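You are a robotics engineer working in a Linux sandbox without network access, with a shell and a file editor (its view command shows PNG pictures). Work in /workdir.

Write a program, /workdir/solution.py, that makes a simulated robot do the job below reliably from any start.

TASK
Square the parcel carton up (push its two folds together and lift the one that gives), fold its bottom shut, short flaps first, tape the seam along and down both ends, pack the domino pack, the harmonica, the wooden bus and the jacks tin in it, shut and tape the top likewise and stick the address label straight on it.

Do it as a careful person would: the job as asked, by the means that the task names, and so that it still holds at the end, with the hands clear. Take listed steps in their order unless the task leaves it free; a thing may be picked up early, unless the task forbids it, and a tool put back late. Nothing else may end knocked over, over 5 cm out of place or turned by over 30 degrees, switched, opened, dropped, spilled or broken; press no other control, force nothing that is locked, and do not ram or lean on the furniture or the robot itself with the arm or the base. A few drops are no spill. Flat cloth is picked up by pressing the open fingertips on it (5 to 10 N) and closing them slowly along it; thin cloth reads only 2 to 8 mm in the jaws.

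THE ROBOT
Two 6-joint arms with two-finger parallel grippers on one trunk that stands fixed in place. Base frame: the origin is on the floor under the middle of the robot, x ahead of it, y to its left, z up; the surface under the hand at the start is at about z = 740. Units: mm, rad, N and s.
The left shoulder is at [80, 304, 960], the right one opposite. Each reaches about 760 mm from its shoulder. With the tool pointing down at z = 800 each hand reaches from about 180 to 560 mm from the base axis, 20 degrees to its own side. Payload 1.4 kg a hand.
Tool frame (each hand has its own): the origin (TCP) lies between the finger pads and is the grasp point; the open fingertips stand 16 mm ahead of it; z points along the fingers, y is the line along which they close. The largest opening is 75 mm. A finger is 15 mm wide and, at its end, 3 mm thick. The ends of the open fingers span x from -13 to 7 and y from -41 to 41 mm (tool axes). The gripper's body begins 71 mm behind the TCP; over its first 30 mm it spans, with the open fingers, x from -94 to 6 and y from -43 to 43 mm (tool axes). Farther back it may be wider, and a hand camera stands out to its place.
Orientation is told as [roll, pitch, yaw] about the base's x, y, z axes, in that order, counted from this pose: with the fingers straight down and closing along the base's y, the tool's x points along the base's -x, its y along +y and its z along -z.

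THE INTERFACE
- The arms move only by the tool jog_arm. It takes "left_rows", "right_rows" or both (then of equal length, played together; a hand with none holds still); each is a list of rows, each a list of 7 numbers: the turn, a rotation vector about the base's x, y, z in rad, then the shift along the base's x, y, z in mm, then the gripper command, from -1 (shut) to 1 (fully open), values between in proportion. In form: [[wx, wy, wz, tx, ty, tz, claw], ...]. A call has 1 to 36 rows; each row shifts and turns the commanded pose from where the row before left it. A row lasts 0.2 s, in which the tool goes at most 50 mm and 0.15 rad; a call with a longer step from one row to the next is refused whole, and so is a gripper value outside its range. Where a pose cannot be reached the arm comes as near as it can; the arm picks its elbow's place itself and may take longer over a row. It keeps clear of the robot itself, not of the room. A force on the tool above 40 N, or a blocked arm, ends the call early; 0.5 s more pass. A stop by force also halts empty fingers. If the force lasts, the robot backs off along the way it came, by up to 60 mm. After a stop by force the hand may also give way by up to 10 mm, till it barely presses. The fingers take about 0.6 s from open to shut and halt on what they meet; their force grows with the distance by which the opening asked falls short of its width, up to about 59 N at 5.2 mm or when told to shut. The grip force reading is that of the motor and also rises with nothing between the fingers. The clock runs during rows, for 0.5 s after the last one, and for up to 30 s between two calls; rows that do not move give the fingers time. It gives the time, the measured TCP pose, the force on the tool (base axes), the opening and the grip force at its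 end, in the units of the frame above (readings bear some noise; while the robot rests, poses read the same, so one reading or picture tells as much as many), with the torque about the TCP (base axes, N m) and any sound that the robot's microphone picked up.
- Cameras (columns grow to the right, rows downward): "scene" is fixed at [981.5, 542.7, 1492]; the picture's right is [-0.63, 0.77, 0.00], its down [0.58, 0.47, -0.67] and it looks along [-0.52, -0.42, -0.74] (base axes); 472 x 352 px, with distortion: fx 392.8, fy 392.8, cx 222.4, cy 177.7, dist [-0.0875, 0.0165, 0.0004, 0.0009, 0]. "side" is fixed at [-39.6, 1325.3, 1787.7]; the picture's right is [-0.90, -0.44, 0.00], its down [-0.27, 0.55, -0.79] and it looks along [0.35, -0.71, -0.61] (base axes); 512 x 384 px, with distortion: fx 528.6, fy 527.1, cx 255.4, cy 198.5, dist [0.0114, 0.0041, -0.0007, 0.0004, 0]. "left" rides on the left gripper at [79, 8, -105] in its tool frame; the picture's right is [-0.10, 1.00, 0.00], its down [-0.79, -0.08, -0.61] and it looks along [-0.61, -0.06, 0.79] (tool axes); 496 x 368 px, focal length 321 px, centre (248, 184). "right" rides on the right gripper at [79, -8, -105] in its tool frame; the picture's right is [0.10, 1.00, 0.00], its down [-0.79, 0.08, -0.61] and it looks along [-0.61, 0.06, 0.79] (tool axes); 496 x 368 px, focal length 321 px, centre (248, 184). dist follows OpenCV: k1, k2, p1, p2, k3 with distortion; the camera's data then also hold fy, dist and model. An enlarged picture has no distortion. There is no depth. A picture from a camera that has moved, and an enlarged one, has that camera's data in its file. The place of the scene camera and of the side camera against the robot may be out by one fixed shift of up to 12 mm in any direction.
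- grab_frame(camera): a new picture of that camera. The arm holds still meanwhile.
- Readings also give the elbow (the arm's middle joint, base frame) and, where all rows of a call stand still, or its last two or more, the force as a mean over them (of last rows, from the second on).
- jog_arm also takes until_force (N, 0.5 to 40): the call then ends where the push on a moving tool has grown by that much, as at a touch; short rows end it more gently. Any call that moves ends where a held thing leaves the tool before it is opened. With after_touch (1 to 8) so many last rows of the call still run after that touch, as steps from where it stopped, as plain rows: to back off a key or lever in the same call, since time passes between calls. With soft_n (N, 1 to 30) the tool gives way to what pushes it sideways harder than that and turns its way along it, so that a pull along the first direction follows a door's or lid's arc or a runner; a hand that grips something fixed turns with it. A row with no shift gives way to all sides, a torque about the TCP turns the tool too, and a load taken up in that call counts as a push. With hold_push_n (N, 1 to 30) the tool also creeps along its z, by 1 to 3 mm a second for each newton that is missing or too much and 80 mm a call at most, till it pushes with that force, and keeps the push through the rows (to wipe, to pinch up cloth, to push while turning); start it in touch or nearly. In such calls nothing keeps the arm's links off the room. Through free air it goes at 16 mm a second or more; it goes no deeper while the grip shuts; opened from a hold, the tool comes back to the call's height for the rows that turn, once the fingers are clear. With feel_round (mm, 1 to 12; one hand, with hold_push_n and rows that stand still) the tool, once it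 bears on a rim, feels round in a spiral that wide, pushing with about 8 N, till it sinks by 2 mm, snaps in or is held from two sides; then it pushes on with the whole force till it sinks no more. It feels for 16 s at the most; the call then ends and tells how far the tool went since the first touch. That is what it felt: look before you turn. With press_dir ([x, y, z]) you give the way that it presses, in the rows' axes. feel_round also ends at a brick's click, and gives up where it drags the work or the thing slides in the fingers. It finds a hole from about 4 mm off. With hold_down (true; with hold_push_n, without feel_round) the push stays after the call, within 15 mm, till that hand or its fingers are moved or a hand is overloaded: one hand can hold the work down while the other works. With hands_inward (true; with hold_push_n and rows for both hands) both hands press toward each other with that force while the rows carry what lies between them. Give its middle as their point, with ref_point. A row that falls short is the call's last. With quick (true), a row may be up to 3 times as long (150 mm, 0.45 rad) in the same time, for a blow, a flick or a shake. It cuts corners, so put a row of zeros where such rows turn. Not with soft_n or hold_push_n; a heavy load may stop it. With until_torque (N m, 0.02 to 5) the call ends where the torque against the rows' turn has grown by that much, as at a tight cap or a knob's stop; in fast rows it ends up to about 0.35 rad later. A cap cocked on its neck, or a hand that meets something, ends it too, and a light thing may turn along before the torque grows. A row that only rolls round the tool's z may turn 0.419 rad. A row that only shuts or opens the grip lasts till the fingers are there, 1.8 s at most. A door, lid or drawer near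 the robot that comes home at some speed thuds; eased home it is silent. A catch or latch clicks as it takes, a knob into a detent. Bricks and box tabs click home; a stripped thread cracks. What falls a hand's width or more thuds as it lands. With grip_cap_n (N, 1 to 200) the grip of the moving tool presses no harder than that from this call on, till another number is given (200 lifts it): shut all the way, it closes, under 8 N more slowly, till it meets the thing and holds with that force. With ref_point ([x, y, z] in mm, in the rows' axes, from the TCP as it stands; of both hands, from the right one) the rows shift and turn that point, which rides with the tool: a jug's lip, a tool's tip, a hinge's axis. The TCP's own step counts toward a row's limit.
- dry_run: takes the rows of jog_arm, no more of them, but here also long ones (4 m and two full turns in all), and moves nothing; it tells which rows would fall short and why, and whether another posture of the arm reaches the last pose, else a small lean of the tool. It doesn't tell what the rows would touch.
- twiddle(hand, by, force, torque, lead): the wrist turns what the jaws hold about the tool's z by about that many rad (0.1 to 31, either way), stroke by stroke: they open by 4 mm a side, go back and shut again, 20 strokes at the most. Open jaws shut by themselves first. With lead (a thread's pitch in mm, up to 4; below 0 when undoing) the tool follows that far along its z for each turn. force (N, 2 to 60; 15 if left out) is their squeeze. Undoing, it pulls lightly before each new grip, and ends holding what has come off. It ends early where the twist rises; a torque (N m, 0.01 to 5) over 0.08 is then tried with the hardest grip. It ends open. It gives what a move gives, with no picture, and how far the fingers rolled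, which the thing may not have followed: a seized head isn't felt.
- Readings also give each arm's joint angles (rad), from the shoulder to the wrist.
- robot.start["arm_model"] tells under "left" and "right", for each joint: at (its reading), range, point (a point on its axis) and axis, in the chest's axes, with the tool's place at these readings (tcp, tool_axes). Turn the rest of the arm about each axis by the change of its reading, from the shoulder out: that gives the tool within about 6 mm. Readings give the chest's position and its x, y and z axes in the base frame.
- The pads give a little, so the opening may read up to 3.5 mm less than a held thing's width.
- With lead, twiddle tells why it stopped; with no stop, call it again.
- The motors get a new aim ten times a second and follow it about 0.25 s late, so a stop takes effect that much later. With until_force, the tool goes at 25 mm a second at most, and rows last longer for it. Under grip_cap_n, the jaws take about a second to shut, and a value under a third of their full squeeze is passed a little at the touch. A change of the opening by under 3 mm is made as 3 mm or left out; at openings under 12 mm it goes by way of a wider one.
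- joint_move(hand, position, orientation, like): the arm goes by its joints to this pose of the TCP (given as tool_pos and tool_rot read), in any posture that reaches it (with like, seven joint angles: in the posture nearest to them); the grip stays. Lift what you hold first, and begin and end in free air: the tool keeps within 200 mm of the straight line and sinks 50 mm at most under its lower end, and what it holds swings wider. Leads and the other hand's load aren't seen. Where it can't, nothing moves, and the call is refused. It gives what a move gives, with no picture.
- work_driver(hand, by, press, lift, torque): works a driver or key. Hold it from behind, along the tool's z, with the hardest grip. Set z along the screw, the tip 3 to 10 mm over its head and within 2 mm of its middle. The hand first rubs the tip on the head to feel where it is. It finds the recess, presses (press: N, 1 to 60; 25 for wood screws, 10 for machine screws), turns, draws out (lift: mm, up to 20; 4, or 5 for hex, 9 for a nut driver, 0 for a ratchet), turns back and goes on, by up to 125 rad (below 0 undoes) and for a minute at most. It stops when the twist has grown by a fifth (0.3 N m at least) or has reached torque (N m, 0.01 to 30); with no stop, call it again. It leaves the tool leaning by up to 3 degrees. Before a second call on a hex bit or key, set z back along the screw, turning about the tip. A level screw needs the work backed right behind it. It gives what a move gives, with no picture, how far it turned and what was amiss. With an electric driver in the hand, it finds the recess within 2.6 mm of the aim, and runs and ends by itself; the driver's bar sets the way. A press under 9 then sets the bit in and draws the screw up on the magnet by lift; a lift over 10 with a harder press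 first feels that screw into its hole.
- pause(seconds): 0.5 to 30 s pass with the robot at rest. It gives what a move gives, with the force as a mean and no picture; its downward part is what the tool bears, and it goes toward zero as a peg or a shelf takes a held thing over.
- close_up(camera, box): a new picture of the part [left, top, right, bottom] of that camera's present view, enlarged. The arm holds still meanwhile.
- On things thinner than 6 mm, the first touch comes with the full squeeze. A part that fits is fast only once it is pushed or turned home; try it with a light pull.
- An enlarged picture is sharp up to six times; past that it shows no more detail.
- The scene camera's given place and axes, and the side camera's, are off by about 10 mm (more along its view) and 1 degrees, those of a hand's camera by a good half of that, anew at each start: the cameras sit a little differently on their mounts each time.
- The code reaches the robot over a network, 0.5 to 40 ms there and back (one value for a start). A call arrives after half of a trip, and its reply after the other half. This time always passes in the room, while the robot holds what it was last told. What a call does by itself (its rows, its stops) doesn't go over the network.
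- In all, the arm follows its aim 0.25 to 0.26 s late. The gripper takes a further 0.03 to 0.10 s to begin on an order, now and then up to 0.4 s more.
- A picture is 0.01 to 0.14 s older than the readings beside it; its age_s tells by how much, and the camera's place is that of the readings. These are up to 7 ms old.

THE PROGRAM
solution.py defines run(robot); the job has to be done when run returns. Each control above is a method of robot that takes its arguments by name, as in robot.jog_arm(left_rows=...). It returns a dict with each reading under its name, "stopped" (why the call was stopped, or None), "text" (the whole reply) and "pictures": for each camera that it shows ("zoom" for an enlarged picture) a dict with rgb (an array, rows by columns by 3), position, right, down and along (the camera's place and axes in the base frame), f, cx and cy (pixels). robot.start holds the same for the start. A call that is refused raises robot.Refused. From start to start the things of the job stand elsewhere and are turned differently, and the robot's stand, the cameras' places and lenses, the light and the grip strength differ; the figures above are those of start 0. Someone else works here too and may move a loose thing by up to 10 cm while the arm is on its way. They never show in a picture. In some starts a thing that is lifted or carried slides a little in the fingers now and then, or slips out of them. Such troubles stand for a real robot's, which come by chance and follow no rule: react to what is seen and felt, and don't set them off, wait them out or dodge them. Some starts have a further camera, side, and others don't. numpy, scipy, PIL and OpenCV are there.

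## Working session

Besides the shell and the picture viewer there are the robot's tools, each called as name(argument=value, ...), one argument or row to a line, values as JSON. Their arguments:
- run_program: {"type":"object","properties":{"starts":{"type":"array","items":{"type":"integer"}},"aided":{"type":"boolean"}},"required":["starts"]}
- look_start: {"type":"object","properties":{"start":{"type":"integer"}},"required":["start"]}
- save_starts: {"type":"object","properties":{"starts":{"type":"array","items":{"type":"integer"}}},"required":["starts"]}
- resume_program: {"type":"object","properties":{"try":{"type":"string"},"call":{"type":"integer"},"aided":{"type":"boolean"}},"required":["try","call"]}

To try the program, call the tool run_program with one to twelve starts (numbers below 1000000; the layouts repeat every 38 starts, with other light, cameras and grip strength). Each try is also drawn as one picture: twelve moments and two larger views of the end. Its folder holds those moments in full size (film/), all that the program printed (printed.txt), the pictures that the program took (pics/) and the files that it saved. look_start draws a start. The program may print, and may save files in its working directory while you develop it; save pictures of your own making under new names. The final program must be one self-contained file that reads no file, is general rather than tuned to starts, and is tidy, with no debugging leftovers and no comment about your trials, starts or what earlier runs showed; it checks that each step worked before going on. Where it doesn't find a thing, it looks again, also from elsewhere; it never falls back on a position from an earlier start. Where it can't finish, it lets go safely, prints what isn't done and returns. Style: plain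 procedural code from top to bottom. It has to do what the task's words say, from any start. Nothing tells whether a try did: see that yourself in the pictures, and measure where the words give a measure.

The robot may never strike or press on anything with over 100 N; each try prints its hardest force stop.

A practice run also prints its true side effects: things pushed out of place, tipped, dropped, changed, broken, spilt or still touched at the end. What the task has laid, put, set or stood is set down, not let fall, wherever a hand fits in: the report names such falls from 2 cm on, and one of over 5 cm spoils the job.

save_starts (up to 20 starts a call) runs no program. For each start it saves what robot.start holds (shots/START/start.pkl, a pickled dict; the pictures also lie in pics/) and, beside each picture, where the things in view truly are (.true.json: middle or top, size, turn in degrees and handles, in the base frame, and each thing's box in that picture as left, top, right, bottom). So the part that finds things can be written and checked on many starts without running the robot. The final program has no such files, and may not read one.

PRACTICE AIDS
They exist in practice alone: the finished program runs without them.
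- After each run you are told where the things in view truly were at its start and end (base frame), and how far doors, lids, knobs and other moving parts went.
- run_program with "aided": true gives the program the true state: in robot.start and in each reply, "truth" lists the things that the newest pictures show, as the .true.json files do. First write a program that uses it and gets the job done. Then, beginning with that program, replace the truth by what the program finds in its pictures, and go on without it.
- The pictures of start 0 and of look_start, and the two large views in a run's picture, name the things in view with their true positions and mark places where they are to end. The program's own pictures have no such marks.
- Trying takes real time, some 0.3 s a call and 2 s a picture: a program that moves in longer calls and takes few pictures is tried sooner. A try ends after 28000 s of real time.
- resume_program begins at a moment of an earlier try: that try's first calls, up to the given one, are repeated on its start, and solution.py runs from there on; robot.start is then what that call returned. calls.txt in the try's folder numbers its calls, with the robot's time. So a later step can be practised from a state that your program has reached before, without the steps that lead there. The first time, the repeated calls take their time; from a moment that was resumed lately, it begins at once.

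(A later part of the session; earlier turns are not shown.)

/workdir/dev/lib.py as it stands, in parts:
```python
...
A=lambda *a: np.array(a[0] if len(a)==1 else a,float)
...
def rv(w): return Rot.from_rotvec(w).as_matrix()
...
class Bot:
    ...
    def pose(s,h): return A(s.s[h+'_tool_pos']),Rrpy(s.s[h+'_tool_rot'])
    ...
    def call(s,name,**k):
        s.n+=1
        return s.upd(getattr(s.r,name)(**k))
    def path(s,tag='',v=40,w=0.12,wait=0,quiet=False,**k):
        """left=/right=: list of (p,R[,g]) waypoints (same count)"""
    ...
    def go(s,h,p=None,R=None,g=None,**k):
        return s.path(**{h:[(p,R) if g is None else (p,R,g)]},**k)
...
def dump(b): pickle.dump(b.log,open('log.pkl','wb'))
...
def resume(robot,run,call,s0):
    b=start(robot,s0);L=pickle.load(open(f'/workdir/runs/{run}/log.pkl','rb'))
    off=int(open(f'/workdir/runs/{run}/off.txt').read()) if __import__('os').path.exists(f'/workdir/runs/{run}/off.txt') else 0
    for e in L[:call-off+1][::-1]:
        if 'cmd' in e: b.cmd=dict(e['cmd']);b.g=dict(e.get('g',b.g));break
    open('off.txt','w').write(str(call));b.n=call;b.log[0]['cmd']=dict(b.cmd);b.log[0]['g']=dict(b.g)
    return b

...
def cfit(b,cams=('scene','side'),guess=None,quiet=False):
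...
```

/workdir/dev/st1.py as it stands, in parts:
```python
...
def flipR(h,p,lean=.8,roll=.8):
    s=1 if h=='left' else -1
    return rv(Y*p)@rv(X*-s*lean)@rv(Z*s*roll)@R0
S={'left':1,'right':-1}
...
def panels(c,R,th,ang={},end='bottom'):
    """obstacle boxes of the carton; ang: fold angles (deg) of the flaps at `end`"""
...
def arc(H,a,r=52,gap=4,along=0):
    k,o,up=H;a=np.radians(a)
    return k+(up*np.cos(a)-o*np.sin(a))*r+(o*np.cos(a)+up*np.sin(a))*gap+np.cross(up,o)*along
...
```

resume_program(
  try="049_start30",
  call=71,
  aided=true,
)

```text
start 30: the program crashed; ended at 139 s after 25 calls; force stops 1, the hardest at 42 N; side effects: parcel right bottom is still touched; parcel front bottom is still touched; picture: runs/050_start30/film.png
truly, at the start (base frame, mm): parcel carton middle [455.0, 105.0, 751.0], turned -90.0 degrees; domino pack middle [321.0, 433.0, 763.0], turned -67.0 degrees; parcel carton inside top [415.0, 105.0, 827.0], turned -90.0 degrees; harmonica middle [335.0, 315.0, 759.0], turned -93.0 degrees; wooden bus middle [419.0, -409.0, 764.0], turned 57.0 degrees; jacks tin middle [406.0, 328.0, 763.0], turned -79.0 degrees; address label middle [523.0, 340.0, 824.0], turned -90.0 degrees; parcel carton back bottom flap middle [371.0, -45.0, 760.0], turned to 0.0 degrees (shut 90.0, open 0.0); parcel carton right bottom flap middle [375.0, -80.0, 753.0], turned to -0.0 degrees (shut 90.0, open 0.0); parcel carton front bottom flap middle [371.0, 105.0, 751.0], turned to 0.0 degrees (shut 90.0, open 0.0); parcel carton back wall middle [455.0, -45.0, 760.0], turned to 178.0 degrees (shut 90.0, open 0.0); parcel carton left bottom flap middle [375.0, 140.0, 757.0], turned to 0.0 degrees (shut 90.0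, open 0.0); parcel carton right wall middle [455.0, -80.0, 753.0], turned to 2.0 degrees (shut 90.0, open 0.0); packing board middle [455.0, 30.0, 744.0], turned -90.0 degrees; parcel carton left wall middle [455.0, 140.0, 757.0], turned to 2.0 degrees (shut 90.0, open 0.0); parcel carton back top flap middle [539.0, -45.0, 760.0], turned to 0.0 degrees (shut 90.0, open 0.0)
truly, at the end (base frame, mm): parcel carton middle [402.0, -63.0, 870.0], turned -169.0 degrees; domino pack middle [321.0, 433.0, 763.0], turned -68.0 degrees; parcel carton inside top [416.0, -138.0, 910.0], turned -169.0 degrees; harmonica middle [335.0, 315.0, 759.0], turned -93.0 degrees; wooden bus middle [419.0, -409.0, 764.0], turned 57.0 degrees; jacks tin middle [406.0, 328.0, 763.0], turned -79.0 degrees; address label middle [523.0, 340.0, 824.0], turned -90.0 degrees; parcel carton right bottom flap middle [336.0, -154.0, 893.0], turned to 120.7 degrees (shut 90.0, open 0.0); parcel carton front bottom flap middle [402.0, -64.0, 954.0], turned to 2.0 degrees (shut 90.0, open 0.0); parcel carton right wall middle [303.0, -159.0, 870.0], turned to 87.9 degrees (shut 90.0, open 0.0); parcel carton back bottom flap middle [425.0, -214.0, 954.0], turned to 0.6 degrees (shut 90.0, open 0.0); parcel carton front top flap middle [402.0, -63.0, 787.0], turned to 1.0 degrees (shut 90.0, open 0.0); parcel carton right top flap middle [303.0, -159.0, 791.0], turned to -0.0 degrees (shut 90.0, open 0.0); parcel carton left bottom flap middle [488.0, -123.0, 926.0], turned to 69.1 degrees (shut 90.0, open 0.0); parcel carton back wall middle [425.0, -215.0, 870.0], turned to 92.1 degrees (shut 90.0, open 0.0); parcel carton left wall middle [523.0, -118.0, 870.0], turned to 87.9 degrees (shut 90.0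, open 0.0)
truly, parts that move: parcel carton back bottom flap turns from 90 (shut) to 0 (open) degrees: 0 at the start, -3.9 to 7.2 on the way, 0.6 at the end; parcel carton right bottom flap turns from 90 (shut) to 0 (open) degrees: -0 at the start, -0 to 120.7 on the way, 120.7 at the end; parcel carton front bottom flap turns from 90 (shut) to 0 (open) degrees: 0 at the start, 0 to 4.3 on the way, 2 at the end; parcel carton back wall turns from 90 (shut) to 0 (open) degrees: 178 at the start, 89.9 to 178 on the way, 92.1 at the end; parcel carton left bottom flap turns from 90 (shut) to 0 (open) degrees: 0 at the start, 0 to 69.5 on the way, 69.1 at the end; parcel carton right wall turns from 90 (shut) to 0 (open) degrees: 2 at the start, 2 to 90.1 on the way, 87.9 at the end; parcel carton left wall turns from 90 (shut) to 0 (open) degrees: 2 at the start, 2 to 90.1 on the way, 87.9 at the end; parcel carton back top flap turns from 90 (shut) to 0 (open) degrees: 0 at the start, -5.4 to 1.5 on the way, 1.4 at the end
  CARTON [395.2 -94.5 870.3] u [99. 16.  0.] w [   0.   -0. -100.] th 87.3 e1 Kb=-2 Kt=-1 fb=-0 lb=69 rb=66 rt=0
[75] t=111.2      l [377.7  -8.8 934.7] err [ -6.   37.7 -24.1] [10.1  2.5  2.9] F [-5.  23.3  8.7] w 0.0 40.7
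    r [ 409.  -167.7  953.8] err [  9.1 -24.1  -5. ] [-6.6 -3.4 -1.3] F [ -0.4 -24.7  17.8] w 0.0 39.5
  CARTON [395.5 -89.  870.4] u [99. 15.  0.] w [  -0.    0. -100.] th 90.1 e1 Kb=7 Kt=-5 fb=4 ft=6 lb=70 rb=67
[78] t=113.0      l [377.3  -3.6 935.6] err [ -5.5  36.5 -29. ] [10.9  2.8  3.5] F [ 1.  14.9  3.6] w 0.0 41.3
    r [ 414.2 -164.2  911.2] err [ 16.7 -32.9 -10.4] [-10.4  -5.   -1.8] F [  1.3 -20.3  12.2] w 0.0 39.3
  CARTON [394.5 -84.8 870.3] u [99. 17. -0.] w [   0.   -0. -100.] th 88.9 e1 Kb=1 Kt=-2 fb=4 ft=7 lb=69 rb=66
[82] t=121.8  STOP    l [378.9 -26.1 923.5] err [-6.6 32.8  2. ] [6.  2.8 2.4] F [-0.3  5.1  7.9] w 0.0 41.9
    r [ 417.6 -194.   941. ] err [ 15.9 -40.5 -26.2] [-14.2  -5.1  -1.5] F [ 1.3 -2.2  0.5] w 0.0 39.3
    ! stops so far: 1, the hardest at 42 N
    ! stopped in row 13 (left hand): the force on the tool passed its limit at 42 N (the readings are from after the stop); the commande
  CARTON [ 395.  -117.9  882.7] u [99. 13.  0.] w [  2. -17. -98.] th 89.4 e1 Kb=1 Kt=2 fb=2 ft=0 lb=69 rb=66
  CARTON [413.7 -92.  870.4] u [100.   1.  -0.] w [  -0.    0. -100.] th 87.5 e1 Kb=1 Kt=1 fb=1 ft=1 lb=69 rb=66
88
  CARTON [413.7 -92.  870.4] u [100.   1.  -0.] w [  -0.    0. -100.] th 87.5 e1 Kb=1 Kt=1 fb=1 ft=1 lb=69 rb=66
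[93] t=139.2      l [330.1 -85.7 918.8] err [ 20.9 -30.8  22.9] [-8.2 -6.2  2.2] F [ 0.2 -0.4 14.2] w 75.1 0.1
    ! stops so far: 1, the hardest at 42 N
  CARTON [ 413.2 -138.7  870.3] u [98. 18.  0.] w [   0.    0. -100.] th 87.9 e1 Kb=1 fb=2 ft=1 lb=69 rb=121 rt=-0
95
Traceback (most recent call last):
  File "solution.py", line 9, in run
    take_gun(b)
    ~~~~~~~~^^^
  File "/workdir/dev/st1.py", line 151, in take_gun
    c,Rg=gunT(b);R=grasp_R(Rg,BETA,0);p=c+Rg@GG
         ~~~~^^^
  File "/workdir/dev/lib.py", line 314, in gunT
    T=b.truth['red tape gun'];print('  GUN',T['centre'],T['yaw'],T['tilt'],T['handles']);return A(T['centre']),rv(Z*np.radians(T['yaw']))
      ~~~~~~~^^^^^^^^^^^^^^^^
KeyError: 'red tape gun'
```

```bash
cd /workdir
cat >> dev/st1.py <<'E'
def deep_pose(h,H,a,r=52):
    k,o,up=H;s=S[h];az=np.arctan2(s*o[1],s*o[0])-np.pi/2
    R=rv(Z*az)@flipR(h,-.15,np.interp(a,[60,90,120,150],[.75,.6,.45,.25]),-np.pi/2)
    return arc(H,a,r,1.75)-R@A(np.interp(a,[60,100],[-5,6]),0,16),R
E
cat > solution.py <<'E'
import sys;sys.path.insert(0,'/workdir/dev')
from st1 import *
def run(robot):
    b=resume(robot,'048_start30',64,30)
    c,R,th=cfit(b);O,H=panels(c,R,np.pi/2);H={h:max((H['front'],H['back'],H['left'],H['right']),key=lambda k:S[h]*k[1][1]) for h in S}
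    for h,L in(('left',((135,6),(135,15),(160,6))),('right',((150,3),(150,6),(170,6)))):
        home=b.cmd[h]
        for top,t in L:
            b.path(**{h:[deep_pose(h,H[h],a)+(-.2,) for a in list(range(55,top,20))+[top]]},v=12,quiet=True);b.call('pause',seconds=t);print(h,top,t,b.s[h+'_force'],b.pose(h)[0]-b.cmd[h][0]);cfit(b)
            b.path(**{h:[deep_pose(h,H[h],a) for a in range(top-15,54,-15)]},v=12,quiet=True);cfit(b)
        b.go(h,*home,quiet=True)
    b.call('pause',seconds=20);cfit(b)
    dump(b)
E
python dev/mock.py
```

```text
mock ok
```

resume_program(
  try="048_start30",
  call=64,
  aided=true,
)

```text
start 30: the program ran to its end; ended at 199 s after 49 calls; force stops 1, the hardest at 40 N; side effects: none; picture: runs/051_start30/film.png
truly, at the start (base frame, mm): parcel carton middle [455.0, 105.0, 751.0], turned -90.0 degrees; domino pack middle [321.0, 433.0, 763.0], turned -67.0 degrees; parcel carton inside top [415.0, 105.0, 827.0], turned -90.0 degrees; harmonica middle [335.0, 315.0, 759.0], turned -93.0 degrees; wooden bus middle [419.0, -409.0, 764.0], turned 57.0 degrees; jacks tin middle [406.0, 328.0, 763.0], turned -79.0 degrees; address label middle [523.0, 340.0, 824.0], turned -90.0 degrees; parcel carton back bottom flap middle [371.0, -45.0, 760.0], turned to 0.0 degrees (shut 90.0, open 0.0); parcel carton right bottom flap middle [375.0, -80.0, 753.0], turned to -0.0 degrees (shut 90.0, open 0.0); parcel carton front bottom flap middle [371.0, 105.0, 751.0], turned to 0.0 degrees (shut 90.0, open 0.0); parcel carton back wall middle [455.0, -45.0, 760.0], turned to 178.0 degrees (shut 90.0, open 0.0); parcel carton left bottom flap middle [375.0, 140.0, 757.0], turned to 0.0 degrees (shut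 90.0, open 0.0); parcel carton right wall middle [455.0, -80.0, 753.0], turned to 2.0 degrees (shut 90.0, open 0.0); packing board middle [455.0, 30.0, 744.0], turned -90.0 degrees; parcel carton left wall middle [455.0, 140.0, 757.0], turned to 2.0 degrees (shut 90.0, open 0.0); parcel carton back top flap middle [539.0, -45.0, 760.0], turned to 0.0 degrees (shut 90.0, open 0.0)
truly, at the end (base frame, mm): parcel carton middle [372.0, 85.0, 870.0], turned -96.0 degrees; domino pack middle [321.0, 433.0, 763.0], turned -68.0 degrees; parcel carton inside top [448.0, 76.0, 910.0], turned -96.0 degrees; harmonica middle [335.0, 315.0, 759.0], turned -93.0 degrees; wooden bus middle [419.0, -409.0, 764.0], turned 57.0 degrees; jacks tin middle [406.0, 328.0, 763.0], turned -79.0 degrees; address label middle [523.0, 340.0, 824.0], turned -90.0 degrees; parcel carton left bottom flap middle [454.0, 148.0, 925.0], turned to 70.2 degrees (shut 90.0, open 0.0); parcel carton front bottom flap middle [370.0, 85.0, 954.0], turned to -2.2 degrees (shut 90.0, open 0.0); parcel carton left wall middle [460.0, 183.0, 870.0], turned to 86.6 degrees (shut 90.0, open 0.0); parcel carton back bottom flap middle [526.0, 59.0, 954.0], turned to -4.0 degrees (shut 90.0, open 0.0); parcel carton right bottom flap middle [441.0, -5.0, 927.0], turned to 66.6 degrees (shut 90.0, open 0.0); parcel carton right wall middle [435.0, -39.0, 870.0], turned to 86.6 degrees (shut 90.0, open 0.0); parcel carton back wall middle [523.0, 59.0, 870.0], turned to 93.4 degrees (shut 90.0, open 0.0); parcel carton left top flap middle [460.0, 182.0, 790.0], turned to 1.2 degrees (shut 90.0, open 0.0); parcel carton front top flap middle [366.0, 85.0, 786.0], turned to -9.0 degrees (shut 90.0, open 0.0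)
truly, parts that move: parcel carton back bottom flap turns from 90 (shut) to 0 (open) degrees: 0 at the start, -4 to 0 on the way, -4 at the end; parcel carton right bottom flap turns from 90 (shut) to 0 (open) degrees: -0 at the start, -0 to 73.3 on the way, 66.6 at the end; parcel carton front bottom flap turns from 90 (shut) to 0 (open) degrees: 0 at the start, -9.7 to 0 on the way, -2.2 at the end; parcel carton back wall turns from 90 (shut) to 0 (open) degrees: 178 at the start, 92.6 to 178 on the way, 93.4 at the end; parcel carton left bottom flap turns from 90 (shut) to 0 (open) degrees: 0 at the start, 0 to 106.5 on the way, 70.2 at the end; parcel carton right wall turns from 90 (shut) to 0 (open) degrees: 2 at the start, 2 to 87.4 on the way, 86.6 at the end; parcel carton left wall turns from 90 (shut) to 0 (open) degrees: 2 at the start, 2 to 87.4 on the way, 86.6 at the end; parcel carton back top flap turns from 90 (shut) to 0 (open) degrees: 0 at the start, 0 to 19.6 on the way, 11.3 at the end
  CARTON [425.8   6.  870.3] u [  2. 100.   0.] w [   0.    0. -100.] th 87.4 e1 Kb=-4 fb=-0 lb=70 lt=0 rb=67 rt=0
left 135 6 [-1.3, 0.3, 1.0] [ 1.  -3.4  3.2]
  CARTON [425.   41.5 870.4] u [  8. 100.  -0.] w [   0.   -0. -100.] th 87.3 e1 Kb=-4 Kt=1 fb=-0 ft=1 lb=106 lt=0 rb=67
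  CARTON [424.5  49.7 870.4] u [10. 99. -0.] w [  -0.   -0. -100.] th 87.3 e1 Kb=-4 fb=-0 ft=1 lb=72 lt=0 rb=66
left 135 15 [-0.8, 0.4, -0.2] [ 0.2 -1.2  2.3]
  CARTON [425.   56.5 870.4] u [11. 99.  0.] w [  -0.    0. -100.] th 87.4 e1 Kb=-4 Kt=1 fb=-0 ft=1 lb=80 rb=66
  CARTON [425.   56.5 870.4] u [11. 99. -0.] w [  -0.   -0. -100.] th 87.4 e1 Kb=-4 fb=-0 ft=1 lb=70 lt=0 rb=66
left 160 6 [0.8, -0.5, 8.2] [ 1.5 -6.3  5.7]
  CARTON [427.7  66.5 870.4] u [  9. 100.  -0.] w [  -0.   -0. -100.] th 87.4 e1 Kb=-4 Kt=1 fb=-0 ft=1 lb=74 rb=67
  CARTON [427.5  66.2 870.4] u [  8. 100.  -0.] w [  -0.   -0. -100.] th 87.4 e1 Kb=-4 Kt=1 fb=-0 ft=1 lb=70 rb=67
right 150 3 [-6.6, -5.9, 33.9] [20.6 14.9 26.5]
  CARTON [452.6  64.9 867. ] u [  8. 100.   0.] w [  -1.    0. -100.] th 87.1 e1 Kb=-4 Kt=20 fb=-0 lb=70 rb=73 rt=-0
  CARTON [435.5  66.7 870.1] u [  8. 100.  -0.] w [   0.   -0. -100.] th 87.2 e1 Kb=-4 fb=-0 lb=70 lt=0 rb=67 rt=-0
[96] t=154.9  STOP    r [437.4 -57.8 922.2] err [15.6 18.5 38.3] [ 6.5 -6.   0.7] F [0.7 0.1 6.1] w 30.3 0.0
    ! stops so far: 1, the hardest at 40 N
    ! stopped in row 11 (right hand): the force on the tool passed its limit at 40 N (the readings are from after the stop); the command
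right 150 6 [-0.5, -0.4, 2.5] [-1.  -0.8  0.1]
  CARTON [450.4  68.5 869.8] u [  9. 100.   0.] w [  -1.    0. -100.] th 87.0 e1 Kb=-4 Kt=11 fb=-1 lb=70 rb=67 rt=-1
  CARTON [445.3  69.5 870.1] u [  9. 100.  -0.] w [  -0.    0. -100.] th 87.0 e1 Kb=-4 fb=-1 lb=70 lt=0 rb=67 rt=-1
right 170 6 [-1.4, -0.4, 21.8] [ 2.9 23.1 12.5]
  CARTON [466.9  70.2 868.8] u [  9. 100.   0.] w [   3.   -0. -100.] th 85.9 e1 Kb=-4 fb=-10 lb=70 rb=67 rt=-1
  CARTON [447.5  72.  870. ] u [11. 99. -0.] w [   0.   -0. -100.] th 86.6 e1 Kb=-4 fb=-2 lb=70 lt=1 rb=67 rt=-1
  CARTON [447.5  72.  870.1] u [11. 99. -0.] w [   0.   -0. -100.] th 86.6 e1 Kb=-4 fb=-2 ft=-9 lb=70 lt=1 rb=67
```

```bash
cd /workdir; ls; wc dev/*.py
```

```text
dev
pics
runs
shots
solution.py
start0
tools
v
  363  1314 18754 dev/lib.py
   28   121  1986 dev/mock.py
  177   539 10659 dev/st1.py
  568  1974 31399 total
```

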